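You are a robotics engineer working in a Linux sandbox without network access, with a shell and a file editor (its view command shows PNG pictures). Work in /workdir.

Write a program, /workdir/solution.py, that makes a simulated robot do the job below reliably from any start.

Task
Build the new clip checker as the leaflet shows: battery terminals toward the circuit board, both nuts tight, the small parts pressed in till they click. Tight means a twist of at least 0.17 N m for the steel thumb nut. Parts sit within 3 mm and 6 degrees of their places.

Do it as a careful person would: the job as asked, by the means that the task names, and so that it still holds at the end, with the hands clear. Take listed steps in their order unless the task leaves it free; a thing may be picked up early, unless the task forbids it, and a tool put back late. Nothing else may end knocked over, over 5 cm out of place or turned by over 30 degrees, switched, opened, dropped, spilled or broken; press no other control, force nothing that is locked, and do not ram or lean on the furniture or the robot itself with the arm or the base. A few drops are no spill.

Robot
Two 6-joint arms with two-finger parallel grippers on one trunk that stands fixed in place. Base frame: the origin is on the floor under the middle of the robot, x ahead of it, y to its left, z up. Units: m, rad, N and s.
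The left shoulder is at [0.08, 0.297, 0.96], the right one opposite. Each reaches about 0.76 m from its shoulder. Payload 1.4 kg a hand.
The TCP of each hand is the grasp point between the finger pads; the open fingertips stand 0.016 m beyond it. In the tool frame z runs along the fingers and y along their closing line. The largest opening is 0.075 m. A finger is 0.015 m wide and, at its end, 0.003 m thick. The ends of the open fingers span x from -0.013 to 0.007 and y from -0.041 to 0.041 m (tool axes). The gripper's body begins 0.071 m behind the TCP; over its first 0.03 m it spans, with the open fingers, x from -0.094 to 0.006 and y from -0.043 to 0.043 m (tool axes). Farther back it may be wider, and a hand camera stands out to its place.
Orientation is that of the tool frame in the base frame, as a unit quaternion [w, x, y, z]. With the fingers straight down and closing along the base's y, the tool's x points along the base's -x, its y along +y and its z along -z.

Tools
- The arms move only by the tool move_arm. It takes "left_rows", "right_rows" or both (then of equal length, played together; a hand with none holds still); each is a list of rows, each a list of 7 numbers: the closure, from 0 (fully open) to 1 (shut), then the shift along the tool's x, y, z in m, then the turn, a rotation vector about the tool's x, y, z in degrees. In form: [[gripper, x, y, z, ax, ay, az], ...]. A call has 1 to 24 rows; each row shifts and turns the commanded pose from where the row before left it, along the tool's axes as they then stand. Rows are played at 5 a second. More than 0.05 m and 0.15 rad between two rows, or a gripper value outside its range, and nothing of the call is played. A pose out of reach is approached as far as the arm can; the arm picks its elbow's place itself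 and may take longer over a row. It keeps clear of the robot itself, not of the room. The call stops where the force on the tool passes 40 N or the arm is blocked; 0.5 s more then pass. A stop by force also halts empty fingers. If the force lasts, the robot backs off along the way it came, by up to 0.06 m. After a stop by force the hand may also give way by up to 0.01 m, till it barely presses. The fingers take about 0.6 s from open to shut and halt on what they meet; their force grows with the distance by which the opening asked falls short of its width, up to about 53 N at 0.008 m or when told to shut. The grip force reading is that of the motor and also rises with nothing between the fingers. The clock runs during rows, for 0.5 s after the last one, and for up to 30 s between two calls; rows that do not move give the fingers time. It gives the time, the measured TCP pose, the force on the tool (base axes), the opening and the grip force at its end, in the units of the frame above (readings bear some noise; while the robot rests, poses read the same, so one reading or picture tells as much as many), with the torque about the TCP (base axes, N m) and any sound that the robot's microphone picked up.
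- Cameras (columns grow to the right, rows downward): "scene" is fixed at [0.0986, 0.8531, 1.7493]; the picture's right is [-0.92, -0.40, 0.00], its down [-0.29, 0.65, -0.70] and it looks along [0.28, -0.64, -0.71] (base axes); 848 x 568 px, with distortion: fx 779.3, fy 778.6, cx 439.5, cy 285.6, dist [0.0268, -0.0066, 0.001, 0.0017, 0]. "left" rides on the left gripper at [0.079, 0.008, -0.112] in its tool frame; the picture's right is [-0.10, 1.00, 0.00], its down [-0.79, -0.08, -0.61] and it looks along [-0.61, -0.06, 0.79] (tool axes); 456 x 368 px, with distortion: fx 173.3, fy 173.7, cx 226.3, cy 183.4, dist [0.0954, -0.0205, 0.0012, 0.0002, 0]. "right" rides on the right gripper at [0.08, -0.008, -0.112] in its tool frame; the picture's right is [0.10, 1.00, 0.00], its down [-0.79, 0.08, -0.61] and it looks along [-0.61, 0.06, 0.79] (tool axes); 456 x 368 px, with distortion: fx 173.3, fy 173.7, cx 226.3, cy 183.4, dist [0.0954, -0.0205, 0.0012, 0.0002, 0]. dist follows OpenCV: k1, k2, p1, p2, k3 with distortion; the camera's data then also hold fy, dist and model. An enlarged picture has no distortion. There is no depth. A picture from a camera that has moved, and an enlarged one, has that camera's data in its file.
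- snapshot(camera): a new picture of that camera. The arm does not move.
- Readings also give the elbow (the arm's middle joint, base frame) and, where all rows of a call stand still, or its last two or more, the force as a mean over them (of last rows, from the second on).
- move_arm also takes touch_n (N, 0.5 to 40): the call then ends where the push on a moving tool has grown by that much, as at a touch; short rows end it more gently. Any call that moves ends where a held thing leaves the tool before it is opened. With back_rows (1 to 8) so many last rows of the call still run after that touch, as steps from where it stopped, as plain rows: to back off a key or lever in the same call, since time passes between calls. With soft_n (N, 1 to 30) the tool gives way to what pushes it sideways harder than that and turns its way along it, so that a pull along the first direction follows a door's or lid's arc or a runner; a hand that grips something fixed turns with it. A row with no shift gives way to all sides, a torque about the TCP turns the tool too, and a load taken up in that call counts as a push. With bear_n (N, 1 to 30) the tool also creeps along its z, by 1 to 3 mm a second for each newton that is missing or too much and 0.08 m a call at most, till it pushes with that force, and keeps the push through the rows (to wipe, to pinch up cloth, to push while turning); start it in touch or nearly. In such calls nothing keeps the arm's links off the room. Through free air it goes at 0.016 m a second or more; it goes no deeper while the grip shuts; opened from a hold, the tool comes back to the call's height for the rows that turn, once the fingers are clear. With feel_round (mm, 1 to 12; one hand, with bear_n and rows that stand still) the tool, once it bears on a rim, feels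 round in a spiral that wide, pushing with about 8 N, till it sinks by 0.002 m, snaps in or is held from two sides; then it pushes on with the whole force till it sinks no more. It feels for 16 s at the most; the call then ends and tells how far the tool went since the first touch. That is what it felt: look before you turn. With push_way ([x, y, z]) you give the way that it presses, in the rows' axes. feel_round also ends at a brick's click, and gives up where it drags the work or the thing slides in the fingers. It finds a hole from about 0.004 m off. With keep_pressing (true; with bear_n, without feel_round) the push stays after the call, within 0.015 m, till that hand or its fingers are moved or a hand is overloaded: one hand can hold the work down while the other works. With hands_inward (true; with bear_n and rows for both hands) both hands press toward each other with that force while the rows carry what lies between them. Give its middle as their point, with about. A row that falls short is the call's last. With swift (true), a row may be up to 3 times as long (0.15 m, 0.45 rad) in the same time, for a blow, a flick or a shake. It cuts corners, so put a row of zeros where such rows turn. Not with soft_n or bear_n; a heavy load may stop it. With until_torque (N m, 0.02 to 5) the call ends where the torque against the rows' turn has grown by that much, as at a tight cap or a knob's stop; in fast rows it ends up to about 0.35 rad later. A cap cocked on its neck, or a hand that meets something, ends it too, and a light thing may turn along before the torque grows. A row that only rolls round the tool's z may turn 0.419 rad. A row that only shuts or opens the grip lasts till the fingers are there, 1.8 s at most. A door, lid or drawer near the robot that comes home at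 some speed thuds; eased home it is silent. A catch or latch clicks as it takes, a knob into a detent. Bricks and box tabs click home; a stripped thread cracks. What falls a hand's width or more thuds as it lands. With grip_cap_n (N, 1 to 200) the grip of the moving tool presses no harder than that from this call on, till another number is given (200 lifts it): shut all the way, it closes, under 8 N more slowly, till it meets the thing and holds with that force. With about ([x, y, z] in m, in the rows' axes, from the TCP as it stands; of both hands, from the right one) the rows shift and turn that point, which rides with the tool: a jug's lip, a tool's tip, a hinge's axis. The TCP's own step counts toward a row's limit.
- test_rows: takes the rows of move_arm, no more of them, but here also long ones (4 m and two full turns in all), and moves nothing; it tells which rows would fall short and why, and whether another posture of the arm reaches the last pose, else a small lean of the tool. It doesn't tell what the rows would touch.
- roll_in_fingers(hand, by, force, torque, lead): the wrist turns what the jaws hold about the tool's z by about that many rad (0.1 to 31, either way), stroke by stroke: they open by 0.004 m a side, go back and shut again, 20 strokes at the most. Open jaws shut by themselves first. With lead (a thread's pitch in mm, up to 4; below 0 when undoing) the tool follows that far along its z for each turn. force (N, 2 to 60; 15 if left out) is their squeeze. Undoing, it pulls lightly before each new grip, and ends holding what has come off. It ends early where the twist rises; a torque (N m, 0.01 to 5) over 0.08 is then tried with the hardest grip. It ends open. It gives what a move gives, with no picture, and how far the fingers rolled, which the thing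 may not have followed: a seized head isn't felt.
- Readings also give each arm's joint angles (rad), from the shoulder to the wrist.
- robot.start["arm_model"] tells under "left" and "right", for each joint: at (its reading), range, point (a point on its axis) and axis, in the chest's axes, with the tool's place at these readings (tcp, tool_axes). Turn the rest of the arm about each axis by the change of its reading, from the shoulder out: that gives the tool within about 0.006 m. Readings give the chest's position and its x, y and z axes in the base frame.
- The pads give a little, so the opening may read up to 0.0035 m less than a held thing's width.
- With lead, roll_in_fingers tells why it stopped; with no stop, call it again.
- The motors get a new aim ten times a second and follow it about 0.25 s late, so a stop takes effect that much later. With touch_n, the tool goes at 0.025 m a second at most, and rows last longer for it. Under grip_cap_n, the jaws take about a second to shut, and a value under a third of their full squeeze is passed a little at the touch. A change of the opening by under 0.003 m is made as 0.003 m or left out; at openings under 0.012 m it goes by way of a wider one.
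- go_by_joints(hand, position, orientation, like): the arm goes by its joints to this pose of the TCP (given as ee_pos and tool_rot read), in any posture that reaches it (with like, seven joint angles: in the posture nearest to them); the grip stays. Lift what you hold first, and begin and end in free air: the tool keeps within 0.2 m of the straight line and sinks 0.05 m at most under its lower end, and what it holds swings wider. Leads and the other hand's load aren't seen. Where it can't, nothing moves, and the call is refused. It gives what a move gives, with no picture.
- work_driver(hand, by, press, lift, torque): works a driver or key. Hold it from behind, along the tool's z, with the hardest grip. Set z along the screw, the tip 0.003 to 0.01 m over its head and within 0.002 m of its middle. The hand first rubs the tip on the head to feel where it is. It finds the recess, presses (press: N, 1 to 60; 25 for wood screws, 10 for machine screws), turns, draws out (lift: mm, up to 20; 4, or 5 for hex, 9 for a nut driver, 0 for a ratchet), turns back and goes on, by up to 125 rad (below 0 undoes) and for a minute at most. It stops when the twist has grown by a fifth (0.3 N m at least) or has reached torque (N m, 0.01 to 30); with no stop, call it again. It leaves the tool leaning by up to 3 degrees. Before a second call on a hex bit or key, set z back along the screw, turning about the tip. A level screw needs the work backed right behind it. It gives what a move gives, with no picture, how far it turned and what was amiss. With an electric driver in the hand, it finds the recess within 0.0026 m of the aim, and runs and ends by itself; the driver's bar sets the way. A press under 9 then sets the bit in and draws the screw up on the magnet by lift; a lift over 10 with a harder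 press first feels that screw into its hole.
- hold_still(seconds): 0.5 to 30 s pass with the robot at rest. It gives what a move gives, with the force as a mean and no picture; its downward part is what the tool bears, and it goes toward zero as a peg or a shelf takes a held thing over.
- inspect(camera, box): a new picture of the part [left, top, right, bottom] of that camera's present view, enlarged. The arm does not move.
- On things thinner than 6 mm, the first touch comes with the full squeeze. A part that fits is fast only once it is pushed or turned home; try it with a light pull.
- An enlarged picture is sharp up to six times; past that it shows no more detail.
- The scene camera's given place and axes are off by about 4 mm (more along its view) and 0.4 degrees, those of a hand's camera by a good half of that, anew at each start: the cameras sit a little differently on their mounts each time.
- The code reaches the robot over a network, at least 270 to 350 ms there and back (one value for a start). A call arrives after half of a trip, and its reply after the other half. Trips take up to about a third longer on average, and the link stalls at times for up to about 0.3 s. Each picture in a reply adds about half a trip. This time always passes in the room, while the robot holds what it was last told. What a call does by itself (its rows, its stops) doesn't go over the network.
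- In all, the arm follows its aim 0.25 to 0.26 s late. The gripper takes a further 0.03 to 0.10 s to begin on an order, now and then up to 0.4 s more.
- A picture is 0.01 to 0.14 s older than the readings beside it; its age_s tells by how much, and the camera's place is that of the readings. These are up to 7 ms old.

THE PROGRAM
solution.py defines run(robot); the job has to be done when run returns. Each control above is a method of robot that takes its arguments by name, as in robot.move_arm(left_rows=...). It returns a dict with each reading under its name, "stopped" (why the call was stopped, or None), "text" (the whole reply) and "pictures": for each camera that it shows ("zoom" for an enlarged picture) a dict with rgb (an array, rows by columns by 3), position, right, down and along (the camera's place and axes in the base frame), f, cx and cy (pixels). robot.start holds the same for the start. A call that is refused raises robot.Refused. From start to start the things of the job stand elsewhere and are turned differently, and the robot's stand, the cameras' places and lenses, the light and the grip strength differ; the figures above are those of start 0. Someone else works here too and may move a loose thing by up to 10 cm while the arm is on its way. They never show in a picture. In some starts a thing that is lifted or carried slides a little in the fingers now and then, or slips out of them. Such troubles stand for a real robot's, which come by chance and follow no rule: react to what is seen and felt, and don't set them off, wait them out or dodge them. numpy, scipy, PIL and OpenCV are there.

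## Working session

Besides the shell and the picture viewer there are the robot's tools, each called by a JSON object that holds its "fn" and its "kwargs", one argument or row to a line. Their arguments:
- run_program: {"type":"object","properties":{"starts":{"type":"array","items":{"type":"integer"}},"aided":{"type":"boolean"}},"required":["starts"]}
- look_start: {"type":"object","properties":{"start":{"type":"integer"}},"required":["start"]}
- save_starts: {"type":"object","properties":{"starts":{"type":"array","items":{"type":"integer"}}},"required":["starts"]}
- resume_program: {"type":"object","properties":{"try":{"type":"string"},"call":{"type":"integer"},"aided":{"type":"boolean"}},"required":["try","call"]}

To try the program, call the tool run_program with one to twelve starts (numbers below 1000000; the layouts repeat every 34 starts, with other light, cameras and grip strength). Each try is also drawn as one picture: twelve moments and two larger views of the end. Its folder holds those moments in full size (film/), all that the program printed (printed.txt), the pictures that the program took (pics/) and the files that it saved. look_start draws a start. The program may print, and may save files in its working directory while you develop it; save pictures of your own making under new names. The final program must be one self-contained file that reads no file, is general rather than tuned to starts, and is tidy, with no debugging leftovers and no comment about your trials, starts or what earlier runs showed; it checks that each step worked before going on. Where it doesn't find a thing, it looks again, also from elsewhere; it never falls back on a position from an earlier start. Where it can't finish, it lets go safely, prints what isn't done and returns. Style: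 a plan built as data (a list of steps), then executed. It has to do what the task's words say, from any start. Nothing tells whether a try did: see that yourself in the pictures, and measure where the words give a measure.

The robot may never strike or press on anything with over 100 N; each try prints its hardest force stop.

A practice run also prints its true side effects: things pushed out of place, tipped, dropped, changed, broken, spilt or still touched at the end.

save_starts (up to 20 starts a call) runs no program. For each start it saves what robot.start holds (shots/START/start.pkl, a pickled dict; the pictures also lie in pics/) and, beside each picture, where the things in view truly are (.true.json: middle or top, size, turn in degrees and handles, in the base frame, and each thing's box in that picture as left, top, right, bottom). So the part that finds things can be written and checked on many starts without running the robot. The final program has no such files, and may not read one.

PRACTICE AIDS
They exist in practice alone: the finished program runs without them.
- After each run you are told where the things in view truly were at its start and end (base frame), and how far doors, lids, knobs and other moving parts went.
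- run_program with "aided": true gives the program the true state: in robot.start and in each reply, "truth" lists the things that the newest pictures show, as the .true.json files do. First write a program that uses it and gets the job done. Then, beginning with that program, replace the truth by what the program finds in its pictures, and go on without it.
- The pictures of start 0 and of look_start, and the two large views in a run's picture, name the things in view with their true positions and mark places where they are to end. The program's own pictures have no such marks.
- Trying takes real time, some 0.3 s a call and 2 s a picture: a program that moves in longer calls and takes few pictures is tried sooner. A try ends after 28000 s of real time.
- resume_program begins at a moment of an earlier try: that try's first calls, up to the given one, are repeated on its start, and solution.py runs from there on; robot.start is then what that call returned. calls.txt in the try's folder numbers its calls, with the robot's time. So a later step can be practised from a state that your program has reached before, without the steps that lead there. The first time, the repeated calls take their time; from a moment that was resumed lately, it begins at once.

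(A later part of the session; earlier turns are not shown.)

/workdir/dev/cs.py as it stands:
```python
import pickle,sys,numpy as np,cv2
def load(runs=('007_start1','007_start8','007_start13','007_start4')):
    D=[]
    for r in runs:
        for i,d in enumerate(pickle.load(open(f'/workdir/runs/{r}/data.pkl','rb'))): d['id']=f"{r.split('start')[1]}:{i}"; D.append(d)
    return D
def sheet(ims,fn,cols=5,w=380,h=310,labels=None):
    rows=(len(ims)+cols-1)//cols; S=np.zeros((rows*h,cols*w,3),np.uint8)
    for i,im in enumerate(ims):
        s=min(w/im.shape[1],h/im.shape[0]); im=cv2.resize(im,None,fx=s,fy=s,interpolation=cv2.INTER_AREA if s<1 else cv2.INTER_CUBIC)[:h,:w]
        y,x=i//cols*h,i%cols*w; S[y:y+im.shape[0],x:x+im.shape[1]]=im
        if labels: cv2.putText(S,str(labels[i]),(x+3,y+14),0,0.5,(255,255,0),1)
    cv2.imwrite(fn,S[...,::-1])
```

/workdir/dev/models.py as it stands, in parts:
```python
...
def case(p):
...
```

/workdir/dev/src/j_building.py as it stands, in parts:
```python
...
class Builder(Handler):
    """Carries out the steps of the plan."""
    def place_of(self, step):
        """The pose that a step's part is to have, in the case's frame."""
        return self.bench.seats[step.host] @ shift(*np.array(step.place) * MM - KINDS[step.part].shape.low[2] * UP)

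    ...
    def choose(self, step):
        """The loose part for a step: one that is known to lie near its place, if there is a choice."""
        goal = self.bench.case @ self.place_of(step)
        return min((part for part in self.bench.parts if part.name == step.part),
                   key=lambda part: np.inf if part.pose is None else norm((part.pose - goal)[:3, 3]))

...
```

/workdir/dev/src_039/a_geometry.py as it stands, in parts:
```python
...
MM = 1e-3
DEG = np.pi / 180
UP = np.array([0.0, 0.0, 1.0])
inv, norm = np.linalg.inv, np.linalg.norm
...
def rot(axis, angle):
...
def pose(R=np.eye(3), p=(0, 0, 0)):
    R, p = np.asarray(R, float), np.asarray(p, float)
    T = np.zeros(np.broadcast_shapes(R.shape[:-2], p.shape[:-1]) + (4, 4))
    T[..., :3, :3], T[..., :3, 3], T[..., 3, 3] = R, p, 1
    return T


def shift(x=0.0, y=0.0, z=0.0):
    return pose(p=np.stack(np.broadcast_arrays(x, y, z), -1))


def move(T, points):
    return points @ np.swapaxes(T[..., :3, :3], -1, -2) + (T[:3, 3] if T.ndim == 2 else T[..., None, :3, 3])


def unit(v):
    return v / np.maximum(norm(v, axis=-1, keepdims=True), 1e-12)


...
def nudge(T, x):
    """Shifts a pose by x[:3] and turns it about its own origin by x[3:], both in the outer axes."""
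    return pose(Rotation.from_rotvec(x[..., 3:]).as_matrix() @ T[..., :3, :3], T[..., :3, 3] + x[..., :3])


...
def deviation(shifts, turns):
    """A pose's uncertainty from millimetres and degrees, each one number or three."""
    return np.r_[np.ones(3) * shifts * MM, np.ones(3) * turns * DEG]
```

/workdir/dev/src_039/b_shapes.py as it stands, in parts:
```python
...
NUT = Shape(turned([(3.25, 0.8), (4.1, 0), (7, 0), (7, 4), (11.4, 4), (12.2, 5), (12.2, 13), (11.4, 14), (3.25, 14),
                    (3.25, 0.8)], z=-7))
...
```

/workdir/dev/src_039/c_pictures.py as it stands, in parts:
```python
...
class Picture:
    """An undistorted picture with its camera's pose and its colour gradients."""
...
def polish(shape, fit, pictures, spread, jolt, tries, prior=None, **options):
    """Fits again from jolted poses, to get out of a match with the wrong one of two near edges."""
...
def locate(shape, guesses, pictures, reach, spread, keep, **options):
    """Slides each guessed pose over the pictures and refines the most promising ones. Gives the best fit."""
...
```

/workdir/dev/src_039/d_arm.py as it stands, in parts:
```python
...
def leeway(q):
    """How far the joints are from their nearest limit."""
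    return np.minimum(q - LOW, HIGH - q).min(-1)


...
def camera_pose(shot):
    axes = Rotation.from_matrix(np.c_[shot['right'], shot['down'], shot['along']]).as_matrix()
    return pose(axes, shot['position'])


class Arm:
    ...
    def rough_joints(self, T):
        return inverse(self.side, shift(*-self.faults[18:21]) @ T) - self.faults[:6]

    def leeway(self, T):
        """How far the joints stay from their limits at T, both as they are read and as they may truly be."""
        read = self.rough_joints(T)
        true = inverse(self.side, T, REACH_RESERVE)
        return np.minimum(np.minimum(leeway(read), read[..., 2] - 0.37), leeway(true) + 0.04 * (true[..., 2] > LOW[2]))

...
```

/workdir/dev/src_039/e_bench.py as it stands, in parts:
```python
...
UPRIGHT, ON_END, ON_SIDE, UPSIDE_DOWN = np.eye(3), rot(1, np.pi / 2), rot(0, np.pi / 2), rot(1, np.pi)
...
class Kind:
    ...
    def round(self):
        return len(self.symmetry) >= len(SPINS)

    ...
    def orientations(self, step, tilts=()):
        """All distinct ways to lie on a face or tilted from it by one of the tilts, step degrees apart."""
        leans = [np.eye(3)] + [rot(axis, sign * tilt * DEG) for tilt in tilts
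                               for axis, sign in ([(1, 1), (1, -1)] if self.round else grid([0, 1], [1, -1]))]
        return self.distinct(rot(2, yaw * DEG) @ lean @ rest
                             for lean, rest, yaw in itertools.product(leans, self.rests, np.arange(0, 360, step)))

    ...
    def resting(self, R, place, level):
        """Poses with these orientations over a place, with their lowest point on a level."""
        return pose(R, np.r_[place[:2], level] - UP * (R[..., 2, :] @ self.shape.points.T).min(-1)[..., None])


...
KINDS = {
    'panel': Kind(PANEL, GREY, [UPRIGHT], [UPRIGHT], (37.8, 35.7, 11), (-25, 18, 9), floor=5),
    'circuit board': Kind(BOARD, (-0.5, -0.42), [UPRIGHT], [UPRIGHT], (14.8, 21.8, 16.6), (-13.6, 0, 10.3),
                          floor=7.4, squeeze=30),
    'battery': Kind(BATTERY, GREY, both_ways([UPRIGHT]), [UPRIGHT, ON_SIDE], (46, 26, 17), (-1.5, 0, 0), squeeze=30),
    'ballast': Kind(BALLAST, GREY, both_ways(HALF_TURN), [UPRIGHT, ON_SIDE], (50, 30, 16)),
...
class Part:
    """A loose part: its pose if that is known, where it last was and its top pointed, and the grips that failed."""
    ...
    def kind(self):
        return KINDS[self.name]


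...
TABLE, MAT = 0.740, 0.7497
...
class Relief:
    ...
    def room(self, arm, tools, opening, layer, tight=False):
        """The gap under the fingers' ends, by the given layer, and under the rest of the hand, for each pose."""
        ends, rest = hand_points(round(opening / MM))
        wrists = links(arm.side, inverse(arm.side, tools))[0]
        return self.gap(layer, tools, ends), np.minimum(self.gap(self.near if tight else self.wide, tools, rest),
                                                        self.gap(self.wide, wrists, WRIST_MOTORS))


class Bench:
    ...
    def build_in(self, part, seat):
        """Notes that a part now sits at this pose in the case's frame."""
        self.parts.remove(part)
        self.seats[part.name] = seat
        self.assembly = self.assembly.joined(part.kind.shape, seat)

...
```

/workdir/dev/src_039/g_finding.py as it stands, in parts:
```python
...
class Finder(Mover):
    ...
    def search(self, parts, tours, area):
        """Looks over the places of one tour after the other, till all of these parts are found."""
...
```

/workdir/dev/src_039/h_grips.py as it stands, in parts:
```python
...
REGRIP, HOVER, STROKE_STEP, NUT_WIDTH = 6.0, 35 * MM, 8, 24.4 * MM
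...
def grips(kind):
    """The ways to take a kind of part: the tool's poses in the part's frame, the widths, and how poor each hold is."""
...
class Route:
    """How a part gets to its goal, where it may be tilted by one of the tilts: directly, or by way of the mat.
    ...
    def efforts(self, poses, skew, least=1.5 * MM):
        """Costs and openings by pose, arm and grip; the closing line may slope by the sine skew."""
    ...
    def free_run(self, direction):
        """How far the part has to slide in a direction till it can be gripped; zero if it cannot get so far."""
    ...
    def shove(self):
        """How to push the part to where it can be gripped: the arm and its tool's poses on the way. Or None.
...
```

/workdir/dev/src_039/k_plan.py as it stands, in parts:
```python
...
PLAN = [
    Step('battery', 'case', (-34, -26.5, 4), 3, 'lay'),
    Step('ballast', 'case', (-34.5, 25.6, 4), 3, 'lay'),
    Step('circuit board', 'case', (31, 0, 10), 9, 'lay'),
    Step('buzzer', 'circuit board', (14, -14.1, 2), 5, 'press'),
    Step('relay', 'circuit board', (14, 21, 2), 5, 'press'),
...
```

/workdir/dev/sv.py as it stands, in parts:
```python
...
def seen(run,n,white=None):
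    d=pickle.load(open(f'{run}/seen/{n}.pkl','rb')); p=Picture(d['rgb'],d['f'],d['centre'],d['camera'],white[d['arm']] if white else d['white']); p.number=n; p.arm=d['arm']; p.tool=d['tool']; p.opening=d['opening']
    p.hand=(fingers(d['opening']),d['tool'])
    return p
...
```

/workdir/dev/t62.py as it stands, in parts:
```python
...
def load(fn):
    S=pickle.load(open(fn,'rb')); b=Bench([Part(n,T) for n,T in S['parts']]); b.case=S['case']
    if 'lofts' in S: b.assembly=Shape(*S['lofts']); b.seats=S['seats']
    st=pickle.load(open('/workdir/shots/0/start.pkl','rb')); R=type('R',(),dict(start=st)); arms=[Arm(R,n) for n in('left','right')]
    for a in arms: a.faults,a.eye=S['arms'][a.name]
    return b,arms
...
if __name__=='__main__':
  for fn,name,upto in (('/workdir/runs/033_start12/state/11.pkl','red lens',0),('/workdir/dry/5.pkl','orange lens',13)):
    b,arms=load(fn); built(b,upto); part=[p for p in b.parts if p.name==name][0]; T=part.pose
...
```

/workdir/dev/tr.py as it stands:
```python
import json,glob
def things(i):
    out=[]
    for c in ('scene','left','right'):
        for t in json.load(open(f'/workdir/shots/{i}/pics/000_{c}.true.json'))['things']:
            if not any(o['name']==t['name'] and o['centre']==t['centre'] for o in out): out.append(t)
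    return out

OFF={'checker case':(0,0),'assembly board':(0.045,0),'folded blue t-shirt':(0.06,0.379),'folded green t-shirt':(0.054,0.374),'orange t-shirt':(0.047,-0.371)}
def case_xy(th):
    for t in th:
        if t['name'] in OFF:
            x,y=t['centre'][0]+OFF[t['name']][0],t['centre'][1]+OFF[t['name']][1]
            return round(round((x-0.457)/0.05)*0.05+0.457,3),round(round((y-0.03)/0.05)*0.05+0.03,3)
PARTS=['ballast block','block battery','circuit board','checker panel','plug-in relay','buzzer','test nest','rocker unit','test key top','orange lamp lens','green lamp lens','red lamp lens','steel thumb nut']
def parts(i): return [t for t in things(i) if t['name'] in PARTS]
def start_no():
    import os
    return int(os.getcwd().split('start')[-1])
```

```bash
cd /workdir/dev; python3 build.py lib >/dev/null; cat sv.py | head -20; grep -n "^NUT" -A3 src/b_shapes.py; grep -n "^LENS" -A3 src/b_shapes.py; sed -n '/^class Fit/,$p' src/c_pictures.py; python3 - <<'E'
import cv2,glob,numpy as np,json,re,os
os.chdir('/workdir/runs/039_start25')
fs=sorted(glob.glob('pics/*_zoom.png'),key=lambda f:int(re.findall(r'\d+',f)[0])); n=[int(re.findall(r'\d+',f)[0]) for f in fs]
def aim(f):
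    j=json.load(open(f[:-3]+'json')); d=np.array(j['along'])*j['f']+np.array(j['right'])*(228-j['cx'])+np.array(j['down'])*(184-j['cy']); p=np.array(j['position']); return p+d*(0.75-p[2])/d[2],j['f']
sel=[k for k in range(len(fs)) if n[k]<330 and np.linalg.norm(aim(fs[k])[0][:2]-(0.342,-0.031))<0.035][:5]+[k for k in range(len(fs)) if 1444<n[k]<1470][:7]
ims=[]
for k in sel:
    im=cv2.resize(cv2.imread(fs[k]),(300,240)); cv2.putText(im,str(n[k]),(3,16),0,0.55,(0,255,255),2); ims.append(im)
ims+=[ims[0]*0]*(-len(ims)%4)
cv2.imwrite('/workdir/dev/v.png',np.vstack([np.hstack(ims[i:i+4]) for i in range(0,len(ims),4)]))
print([t for t in json.load(open('/workdir/shots/20/pics/000_scene.true.json')) if 'green lamp' in str(t)])
E
```

```text
"""survey data helpers"""
import pickle,glob,sys,time,os
os.environ.setdefault('OMP_NUM_THREADS','1'); os.environ.setdefault('OPENBLAS_NUM_THREADS','1')
os.makedirs('/tmp/m',exist_ok=True); os.chdir('/tmp/m'); sys.path.insert(0,'/workdir/dev')
from sol import *
import tr
from cs import sheet
NAMES={'ballast block':'ballast','block battery':'battery','circuit board':'circuit board','checker panel':'panel','plug-in relay':'relay','buzzer':'buzzer','test nest':'nest','rocker unit':'rocker','test key top':'key top','orange lamp lens':'orange lens','green lamp lens':'green lens','red lamp lens':'red lens','steel thumb nut':'nut'}
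RUNS={int(r.split('start')[1]):r for r in sorted(glob.glob('/workdir/runs/01[01]_start*')) if os.path.exists(r+'/survey.pkl')}
def seen(run,n,white=None):
    d=pickle.load(open(f'{run}/seen/{n}.pkl','rb')); p=Picture(d['rgb'],d['f'],d['centre'],d['camera'],white[d['arm']] if white else d['white']); p.number=n; p.arm=d['arm']; p.tool=d['tool']; p.opening=d['opening']
    p.hand=(fingers(d['opening']),d['tool'])
    return p
def truth(st,case):
    M=case@inv(pose(rot(2,-np.pi/2),[*tr.case_xy(tr.things(st)),MAT]))
    return [(NAMES[t['name']],move(M,np.array(t['centre'],float)),t) for t in tr.parts(st)]
def survey(st):
    S=pickle.load(open(RUNS[st]+'/survey.pkl','rb'))
    return S,[seen(RUNS[st],n,S['white']) for n in range(S['first'],S['last']+1)],truth(st,S['case'])
105:NUT = Shape(turned([(3.25, 0.8), (4.1, 0), (7, 0), (7, 4), (11.4, 4), (12.2, 5), (12.2, 13), (11.4, 14), (3.25, 14),
106-                    (3.25, 0.8)], z=-7))
107-
108-# A finger's cross-sections in the tool frame: z, back x, front x, inner y and outer y from the pad.
104:LENS = Shape(turned([(0, 0), (6.1, 0), (7, 0.9), (7, 13.8), (5.8, 16.3), (3.6, 17.4), (0, 18)], z=-9))
105-NUT = Shape(turned([(3.25, 0.8), (4.1, 0), (7, 0), (7, 4), (11.4, 4), (12.2, 5), (12.2, 13), (11.4, 14), (3.25, 14),
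106-                    (3.25, 0.8)], z=-7))
107-
class Fit:
    """A pose, the share of its visible edges that the pictures show, and the length of those edges in mm.

    slips tells by how many pixels each picture lies off, and strain how far the pose is from the expected one.
    """
    pose: np.ndarray
    share: float
    length: float
    slips: np.ndarray
    strain: float

    @property
    def worth(self):
        return (self.share - 0.2 - 0.006 * min(self.strain, 10)) * self.length


def refine(shape, T, pictures, spread, prior=None, reaches=(8, 4, 3), slack=0.01 * MM, axes=np.eye(3), slips=0.0):
    """Fits a shape's pose to the edges in pictures.

    spread is the prior's deviation along the given axes; slack is how far each camera's aim may be off.
    """
    prior = T if prior is None else prior
    scales = np.array([picture.scale(T[:3, 3]) for picture in pictures])
    both = np.kron(np.eye(2), axes)
    stiff = np.diag(np.r_[np.zeros(6), np.repeat((slack * scales) ** -2.0, 2)])
    stiff[:6, :6] = both @ np.diag(spread ** -2.0) @ both.T
    slips = slips + np.zeros((len(pictures), 2))

    def matches(reach):
        for k, picture in enumerate(pictures):
            spacing = max(2.5, min(shape.radius * scales[k], 300) / 36)
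            own, px, normal = picture.outline(shape, T, spacing)
            if len(own) > 5:
                yield k, spacing, own, px + slips[k], normal, *picture.edges_near(px + slips[k], normal, reach)

    for reach in reaches:
        found = list(matches(reach))
        for sigma, haste in zip(reach * np.array([0.5, 0.38, 0.29, 0.22]), (1.3, 1.3, 1.3, 1)):
            H, b = stiff.copy(), stiff @ np.r_[offset(T, prior), -slips.ravel()]
            for k, _, own, px, normal, places, values in found:
                lever = own @ T[:3, :3].T
                local = move(pictures[k].view, lever + T[:3, 3])
                g = np.c_[normal, -np.sum(normal * local[:, :2] / local[:, 2:], 1)] * pictures[k].f / local[:, 2:]
                g = g @ pictures[k].view[:3, :3]
                J = np.c_[g, np.cross(lever, g), np.zeros((len(g), slips.size))]
                J[:, 6 + 2 * k:8 + 2 * k] = normal
                miss = places - np.sum((pictures[k].pixels(local) + slips[k] - px) * normal, 1)[:, None]
                like = values * np.exp(-0.5 * (miss / sigma) ** 2)
                weight = like / (like.sum(1, keepdims=True) + 0.12) / (4 * sigma ** 2)
                H += J.T @ (J * weight.sum(1)[:, None])
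                b += J.T @ np.sum(weight * miss, 1)
            step = haste * np.linalg.solve(H, b)
            T, slips = nudge(T, step[:6]), slips + step[6:].reshape(-1, 2)
    seen = length = 0.0
    for k, spacing, own, _, _, places, values in matches(3):
        piece = spacing / scales[k] / MM / len(pictures)
        seen += (values * np.exp(-0.5 * (places / 1.1) ** 2)).max(1).sum() * piece
        length += len(own) * piece
    return Fit(T, seen / max(length, 1e-9), length, slips, offset(T, prior) @ stiff[:6, :6] @ offset(T, prior))


def best_of(fits):
    return max(fits, key=lambda fit: fit.worth)


def polish(shape, fit, pictures, spread, jolt, tries, prior=None, **options):
    """Fits again from jolted poses, to get out of a match with the wrong one of two near edges."""
    prior = fit.pose if prior is None else prior
    axes = np.kron(np.eye(2), options.get('axes', np.eye(3)))
    for x in np.random.default_rng(0).normal(size=(tries, 6)) * jolt:
        start = nudge(fit.pose, axes @ x)
        fit = best_of([fit, refine(shape, start, pictures, spread, prior, slips=fit.slips, **options)])
    return fit


def locate(shape, guesses, pictures, reach, spread, keep, **options):
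    """Slides each guessed pose over the pictures and refines the most promising ones. Gives the best fit."""
    first = pictures[0]
    cell = int(np.clip(round(first.scale(guesses[0][:3, 3]) * (0.7 * MM + shape.radius * 0.025)), 2, 5))
    leaders = sorted((first.slide(shape, T, reach, cell) for T in guesses), key=lambda slid: -slid[0])
    starts = []
    for worth, T in leaders[:keep * len(pictures)]:
        slips = [(0, 0)]
        for picture in pictures[1:]:
            more, there = picture.slide(shape, T, 6 * MM, cell)
            worth += more
            slips.append(picture.project(there[:3, 3]) - picture.project(T[:3, 3]))
        starts.append((worth, T, np.array(slips)))
    return best_of(refine(shape, T, pictures, spread, reaches=(2 * cell + 3, cell + 2, 3), slips=slips, **options)
                   for _, T, slips in sorted(starts, key=lambda start: -start[0])[:keep])
[]
```

View /workdir/dev/v.png

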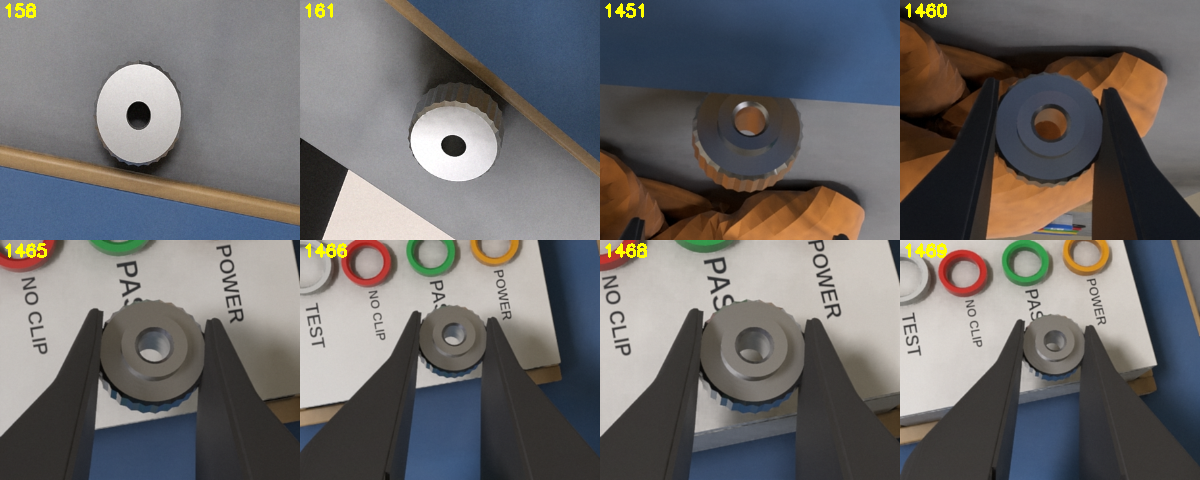

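```bash
cd /workdir/dev; grep -n "def trace_fit" -A14 devtools.py; grep -n "def trace_picture" -A8 devtools.py; grep -h "held nut\|measure nut" ../runs/038_start14/log.txt | cut -c1-200 | head -8; ls ../runs/038_start14/fits | head -3; sed -n '/^class Picture/,/^class Fit/p' src/c_pictures.py | grep -n "def \|\"\"\"" | head -50; python3 - <<'E'
import json,glob,pickle
for f in glob.glob('/workdir/shots/20/pics/*.true.json'):
    d=json.load(open(f)); d=d if isinstance(d,list) else d.get('things',d)
    print([t for t in d if 'green la' in str(t)])
E
```

```text
24:def trace_fit(tag,shape,fit,pictures,*more):
25-    STATE['fits']+=1; os.makedirs('fits',exist_ok=True); T=fit.pose
26-    trace(f"fit{STATE['fits']}",tag,'pics',[p.number for p in pictures],f'share {fit.share:.2f} len {fit.length:.0f} at',(T[:3,3]*1e3).round(1),f'tilt {np.degrees(np.arccos(np.clip(T[2,2],-1,1))):.1f}',*more)
27-    for k,p in enumerate(pictures): cv2.imwrite(f"fits/{STATE['fits']}_{k}.jpg",overlay(p,[(shape,T)])[...,::-1],[1,93])
28-MATCHES=[]
29-def trace_match(name,fit,miss,pictures): pass
30-def start_no(): return int(os.getcwd().split('start')[-1].split('_')[0])
31-class Counted:
32-    def __init__(s,r):
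33-        s.r=r; s.start=r.start; s.Refused=r.Refused; fn=f'/workdir/cache/pics{start_no()}.pkl'
34-        if {'left','right'}<=set(r.start.get('pictures',{})): pickle.dump(r.start['pictures'],open(fn,'wb'))
35-        else: s.start=dict(r.start,pictures=pickle.load(open(fn,'rb')) if os.path.exists(fn) else pickle.load(open(f'/workdir/shots/{start_no()}/start.pkl','rb'))['pictures'])
36-    def __getattr__(s,n):
37-        f=getattr(s.r,n)
38-        def g(**k): STATE['calls']+=1; return f(**k)
11:def trace_picture(arm,p):
12-    STATE['pics']+=1; p.number=STATE['pics']; p.arm=arm.name
13-    os.makedirs('seen',exist_ok=True)
14-    pickle.dump(dict(rgb=p.rgb,f=p.f,centre=p.centre,camera=p.camera,tool=arm.pose,opening=arm.opening,arm=arm.name,white=arm.white,joints=arm.joints,ordered=arm.ordered),open(f'seen/{p.number}.pkl','wb'))
15-def overlay(p,items,s=1.5,pad=45):
16-    im=cv2.resize((255*(p.rgb/255.)**0.7).astype(np.uint8),None,fx=s,fy=s,interpolation=cv2.INTER_CUBIC); allpx=[]
17-    for k,(sh,T) in enumerate(items):
18-        px=p.outline(sh,T,4.0)[1]; allpx.append(px)
19-        for x,y in ((px+0.5)*s-0.5).round().astype(int): im[y:y+2,x:x+2]=[(255,0,255),(255,255,0),(0,255,0)][k%3]
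[1413s c688] fit96 held nut pics [148] share 0.70 len 187 at [598.5  66.  788.2] tilt 0.6 moved [-0.98  0.15 -2.66 -0.09 -0.71 -0.1 ] opening 0.0238
[1421s c691] fit97 held nut pics [149] share 0.71 len 180 at [522.7 155.3 833.8] tilt 1.0 moved [-0.14 -0.    0.22  0.04 -0.03  0.13] opening 0.0238
[1426s c694] fit99 held nut pics [151] share 0.67 len 179 at [524.5 156.9 817. ] tilt 0.1 moved [ 0.06  0.02 -0.09 -0.06  0.01  0.03] opening 0.0238
[1468s c725] fit103 measure nut pics [153, 154] share 0.62 len 198 at [524.1 156.8 804.7] tilt 0.3 off [-0.52 -0.45  0.31 -0.2  -0.21 -0.  ]
[1804s c861] fit122 measure nut pics [171, 172] share 0.62 len 203 at [524.  157.  798.8] tilt 0.9 off [-0.76 -0.62  0.4   0.51 -0.75 -0.  ]
[1831s c873] fit124 held nut pics [174] share 0.65 len 212 at [364.7 157.9 793.1] tilt 0.5 moved [ 0.27  0.15  0.45  0.13 -0.21  0.22] opening 0.024
[1839s c876] fit125 held nut pics [175] share 0.63 len 212 at [524.4  17.3 840.5] tilt 0.1 moved [-0.01 -0.02  0.02  0.18  0.07 -0.26] opening 0.024
[1844s c879] fit127 held nut pics [177] share 0.63 len 211 at [525.2  16.8 814.8] tilt 0.2 moved [-0.    0.06  0.01 -0.37  0.05 -0.36] opening 0.024
100_0.jpg
101_0.jpg
102_0.jpg
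2:    """An undistorted picture with its camera's pose and its colour gradients."""
4:    def __init__(self, rgb, f, centre, camera, white):
13:    def products(self):
16:    def stand(self, camera):
19:    def hide_behind(self, things):
20:        """Edges behind these shapes, each with its pose, are not looked for."""
23:    def without(self, shape, T):
24:        """This picture with the edges of a known shape wiped out."""
32:    def pixels(self, local):
35:    def project(self, points):
38:    def scale(self, point):
39:        """Pixels per metre at a point."""
42:    def on_level(self, pixel, z):
46:    def shows(self, point, border):
47:        """Whether a point is in plain view, with a border (m) round it."""
53:    def colour(self, points, percentile=50):
54:        """The colour within the outline of these points."""
59:    def gold_shown(self, T, slip):
60:        """How much more of the band of a battery at this pose shows golden than not."""
68:    def spots(self):
69:        """Points over the bench where edges of several directions come together: things may lie there."""
78:    def outline(self, shape, T, spacing):
79:        """Points along the visible edges of a shape: in its own frame, as pixels, and their normals."""
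98:    def strength(self, across, lengthwise):
102:    def edges_near(self, px, normal, reach):
103:        """Offsets and strengths of the picture's edges along each normal."""
119:    def directed_edges(self):
120:        """Edge strength in each of eight directions, from 0 to 255."""
128:    def slide(self, shape, T, reach, cell):
129:        """Slides a shape's outline by up to reach (m), in cells of so many pixels: the best worth and pose."""
[{'name': 'green lamp lens', 'centre': [0.626, 0.124, 0.747], 'size': [0.014, 0.014, 0.018], 'yaw': 175.0, 'tilt': 92, 'foot_top_z': [0.737, 0.756], 'box': [515, 259, 528, 272]}]
[{'name': 'green lamp lens', 'centre': [0.626, 0.124, 0.747], 'size': [0.014, 0.014, 0.018], 'yaw': 175.0, 'tilt': 92, 'foot_top_z': [0.737, 0.756], 'box': [381, 240, 391, 245]}]
[{'name': 'green lamp lens', 'centre': [0.626, 0.124, 0.747], 'size': [0.014, 0.014, 0.018], 'yaw': 175.0, 'tilt': 92, 'foot_top_z': [0.737, 0.756], 'box': [186, 225, 193, 229]}]
```

```bash
cd /workdir/dev; cat > t88.py <<'E'
from t62 import *
b,arms=load('/workdir/dry/5.pkl'); F=Builder.__new__(Builder); F.bench=b
for a in arms: a.faults=a.faults*0
b.case=pose(rot(2,-np.pi/2),(0.507,0.129,MAT)); b.parts=[Part(s.part) for s in PLAN]; part=b.parts[12]; step=PLAN[12]
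for upto in (0,12):
    for s in PLAN[:upto]: b.build_in(F.choose(s),F.place_of(s))
    for yaw in (175,85,130):
        part.pose=part.kind.resting(rot(2,yaw*DEG)@ON_END,(0.626,0.124),TABLE)
        goal=b.case@shift(z=0.0015)@shift(0,0,0.038)@shift(0.022,0.012,0.0125)
        t=time.time(); r=Route(arms,b,part,goal,(3,),0); out=[]
        for least in (1.5,0,-1.5,-3,-4.5):
            T=part.pose; poses=T@pose(rot(2,np.arctan2(T[2,1],T[2,0])))@r.alike; sw=np.repeat([0,-15,15],len(r.alike)); poses=nudge(poses[0],np.outer(sw*DEG,np.r_[0,0,0,UP]))@np.resize(r.alike,(len(sw),4,4))
            out.append(int(np.isfinite(r.efforts(poses,0.55,least*MM)[0]).sum()))
        runs=[round(r.free_run(R[:,0])*1e3) for R in rot(2,(yaw+np.arange(0,360,90))*DEG)]
        print(upto,yaw,out,runs,'shove',r.shove() is not None,round(time.time()-t),flush=True)
        if yaw==175:
            T=part.pose@pose(rot(2,np.arctan2(part.pose[2,1],part.pose[2,0]))); seats,widths,flaws=grips(part.kind); tools=((T@r.alike)[:,None]@seats).reshape(-1,4,4); w=np.tile(widths,len(r.alike))
            ok=(tools[:,2,2]<-0.4)&(abs(tools[:,2,1])<0.55); tools,w=tools[ok],w[ok]; rel=r.relief
            for arm in arms:
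                le=arm.leeway(tools); lh=arm.leeway(shift(z=HOVER)@tools); lean=np.arccos(-tools[:,2,2])/DEG; ends,rest=np.zeros((2,len(tools)))
                for ww in np.unique(w): ends[w==ww],rest[w==ww]=rel.room(arm,tools[w==ww],ww,rel.exact,True)
                for lo in range(0,70,8):
                    k=(lean>=lo)&(lean<lo+8)&(le>0.0)&(ends>-0.002)
                    if k.any(): j=np.nonzero(k)[0][np.argmax(rest[k])]; print('  ',arm.name,lo,k.sum(),'lee',le[j].round(2),lh[j].round(2),'ends',(ends[j]*1e3).round(1),'rest',(rest[j]*1e3).round(1),arm.rough_joints(tools[j]).round(2))
E
timeout 280 python3 t88.py
```

```text
0 175 [9, 33, 60, 71, 88] [0, 0, 0, 0] shove False 2
   left 24 17 lee 0.38 0.33 ends 2.5 rest 26.0 [0.32 1.25 0.75 0.66 1.68 0.2 ]
   left 32 22 lee 0.72 0.69 ends 2.2 rest 23.3 [0.33 1.11 1.09 0.34 1.71 0.2 ]
   left 40 35 lee 0.89 0.88 ends 2.1 rest 15.7 [0.33 1.05 1.26 0.15 1.73 0.19]
   left 48 21 lee 1.08 1.15 ends 1.1 rest -10.0 [ 0.35  0.98  1.52 -0.21  1.77  0.17]
   left 56 9 lee 1.06 1.15 ends -0.6 rest -28.0 [ 0.28  0.97  1.66 -0.47  1.58  0.32]
0 85 [0, 4, 6, 7, 10] [0, 0, 0, 0] shove False 2
0 130 [0, 0, 0, 0, 2] [0, 0, 0, 0] shove False 2
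12 175 [0, 0, 1, 4, 6] [0, 0, 0, 0] shove False 1
   left 24 17 lee 0.44 0.39 ends -0.6 rest -2.9 [0.32 1.23 0.81 0.62 1.68 0.21]
   left 32 22 lee 0.72 0.69 ends 2.2 rest -17.4 [0.33 1.11 1.09 0.34 1.71 0.2 ]
   left 40 35 lee 0.64 0.62 ends -1.9 rest -11.2 [0.15 1.18 1.01 0.37 1.15 0.33]
   left 48 21 lee 1.08 1.15 ends 1.1 rest -52.7 [ 0.35  0.98  1.52 -0.21  1.77  0.17]
   left 56 9 lee 1.06 1.15 ends -0.6 rest -65.5 [ 0.28  0.97  1.66 -0.47  1.58  0.32]
12 85 [0, 0, 0, 0, 0] [0, 0, 0, 0] shove False 1
12 130 [0, 0, 0, 0, 1] [0, 0, 0, 0] shove False 1
```

```bash
cd /workdir/dev; grep -n "seats\b" src/* | grep -v "self.seats\[g\]\|self.seats\[:\|self.seats)" | grep "bench.seats\|self.seats\[p" ; cat > t89.py <<'E'
from sv import *
import re,json
FL=shift(z=4*MM)@pose(UPSIDE_DOWN)
def both(p,T):
    out=[]
    for S in (T,T@FL):
        sp=deviation(2,3); along=unit((S-p.camera)[:3,3])
        f=locate(NUT,[shift(*along*d*MM)@S for d in (-3,0,3)],[p],4*MM,sp,3)
        out.append(polish(NUT,f,[p],sp,deviation(0.6,1.5),6))
    return out
def show(tag,p,T):
    a,b=both(p,T); print(tag,f'{a.share:.2f} {b.share:.2f} | {a.worth:.0f} {b.worth:.0f} | d {b.share-a.share:+.2f} face {(T[:3,2]@unit((p.camera-T)[:3,3])):+.2f}',flush=True)
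if sys.argv[1]=='bad':
  for n in (1451,1460,1465,1468,1513,1562,3802,1444,1590,1700):
    fn=f'/workdir/runs/039_start25/pics/{n}_zoom'; j=json.load(open(fn+'.json')); rgb=cv2.imread(fn+'.png')[...,::-1].copy()
    p=Picture(rgb,j['f'],(j['cx'],j['cy']),camera_pose(j),np.full(3,128.)); ray=unit(np.r_[(228-j['cx'])/j['f'],(184-j['cy'])/j['f'],1]); c=move(p.camera,ray*0.14)
    G=np.concatenate([pose(KINDS['nut'].orientations(15,(15,30,45)),move(p.camera,ray*d)) for d in (0.125,0.14,0.155,0.18)])
    f=locate(NUT,G,[p],22*MM,deviation(10,10),20); show(n,p,f.pose)
else:
  for run in sorted(glob.glob('/workdir/runs/038_start*')):
    last=None
    for l in open(run+'/log.txt'):
        if 'ROUTE nut' in l: last=1
        m=re.search(r'(held|measure) nut pics \[(\d+).*? at \[(.*?)\] tilt (\S+)',l)
        if m and (last or m[1]=='measure'):
            last=None; p=seen(run,int(m[2])); x=np.array(m[3].split(),float)*MM; t=float(m[4])
            G=pose(np.array([rot(2,a*DEG)@rot(1,t*DEG) for a in range(0,360,15 if t>3 else 360)]),x)
            f=locate(NUT,G,[p],3*MM,deviation(1,4),4); show(run[-2:]+' '+m[1]+m[2]+f' t{t:.0f}',p,f.pose)
E
(timeout 200 python3 t89.py bad > /tmp/bad.txt 2>&1 &); timeout 200 python3 t89.py good; cat /tmp/bad.txt
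```

```text
src/e_bench.py:225:        self.seats[part.name] = seat
src/j_building.py:15:        return self.bench.seats[step.host] @ shift(*np.array(step.place) * MM - KINDS[step.part].shape.low[2] * UP)
14 held148 t1 0.69 0.45 | 92 60 | d -0.24 face +0.52
14 measure153 t0 0.62 0.38 | 79 48 | d -0.24 face +0.67
14 measure171 t1 0.68 0.40 | 93 60 | d -0.27 face +0.82
14 held174 t0 0.65 0.40 | 94 63 | d -0.24 face +0.93
14 measure179 t0 0.66 0.43 | 98 73 | d -0.23 face +0.95
14 measure199 t0 0.61 0.40 | 78 48 | d -0.22 face +0.53
15 held133 t44 0.56 0.35 | 77 46 | d -0.22 face +0.96
15 measure142 t1 0.54 0.38 | 73 47 | d -0.15 face +0.98
15 measure160 t0 0.60 0.36 | 79 48 | d -0.24 face +0.83
15 held163 t0 0.60 0.38 | 88 55 | d -0.23 face +0.98
15 measure168 t2 0.55 0.38 | 72 53 | d -0.16 face +0.99
15 measure186 t0 0.72 0.45 | 108 76 | d -0.27 face +0.86
36 held137 t1 0.53 0.33 | 67 40 | d -0.20 face +0.83
36 measure142 t0 0.59 0.37 | 81 50 | d -0.23 face +0.88
36 measure160 t1 0.61 0.38 | 77 50 | d -0.23 face +0.77
36 held163 t0 0.54 0.34 | 68 41 | d -0.20 face +0.85
36 measure168 t0 0.59 0.38 | 82 55 | d -0.21 face +0.90
36 measure186 t1 0.59 0.38 | 73 49 | d -0.22 face +0.73
37 held137 t2 0.64 0.41 | 90 62 | d -0.23 face +0.85
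37 measure142 t0 0.57 0.40 | 79 62 | d -0.17 face +0.91
37 measure160 t0 0.67 0.44 | 96 71 | d -0.23 face +0.85
37 held163 t0 0.52 0.32 | 66 36 | d -0.20 face +0.91
37 measure168 t1 0.63 0.42 | 92 69 | d -0.21 face +0.94
37 measure186 t0 0.67 0.42 | 88 60 | d -0.24 face +0.69
39 held136 t0 0.56 0.36 | 74 48 | d -0.20 face +0.91
39 measure141 t1 0.55 0.36 | 76 49 | d -0.19 face +0.93
39 measure160 t0 0.56 0.35 | 67 37 | d -0.20 face +0.50
39 held163 t1 0.55 0.33 | 76 42 | d -0.22 face +0.98
39 measure168 t1 0.50 0.33 | 65 40 | d -0.17 face +0.99
39 measure188 t0 0.56 0.35 | 64 30 | d -0.20 face +0.29
43 held158 t0 0.62 0.38 | 88 54 | d -0.24 face +0.86
43 measure163 t1 0.60 0.39 | 82 59 | d -0.21 face +0.89
43 measure181 t0 0.65 0.39 | 86 55 | d -0.26 face +0.81
43 held184 t1 0.57 0.36 | 77 48 | d -0.21 face +0.91
43 measure189 t0 0.57 0.39 | 80 60 | d -0.18 face +0.94
43 measure208 t0 0.57 0.39 | 71 47 | d -0.18 face +0.57
1451 0.49 0.46 | 93 55 | d -0.04 face -0.92
1460 0.51 0.46 | 98 56 | d -0.05 face -0.98
1465 0.56 0.51 | 112 66 | d -0.05 face -0.96
1468 0.55 0.48 | 110 61 | d -0.07 face -0.96
1513 0.53 0.47 | 104 58 | d -0.07 face -0.96
1562 0.55 0.55 | 112 78 | d +0.01 face -0.97
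```

```bash
cd /workdir/runs/039_start21; python3 - <<'E'
import cv2,glob,numpy as np,json,re,os
L=[l.split() for l in open('calls.txt')]; t={int(l[0]):float(l[1]) for l in L}
fs=sorted(glob.glob('pics/*_zoom.png'),key=lambda f:int(re.findall(r'\d+',f)[0])); n=[int(re.findall(r'\d+',f)[0]) for f in fs]
sel=[k for k in range(len(fs)) if n[k]>480]; sel=[sel[int(i)] for i in np.linspace(0,len(sel)-1,64)]
ims=[]
for k in sel:
    im=cv2.resize(cv2.imread(fs[k]),(200,160)); cv2.putText(im,f'{n[k]} {t.get(n[k],0):.0f}s',(3,16),0,0.5,(0,255,255),2); ims.append(im)
cv2.imwrite('/workdir/dev/v.png',np.vstack([np.hstack(ims[i:i+8]) for i in range(0,len(ims),8)]))
E
```

```text
(no output)
```

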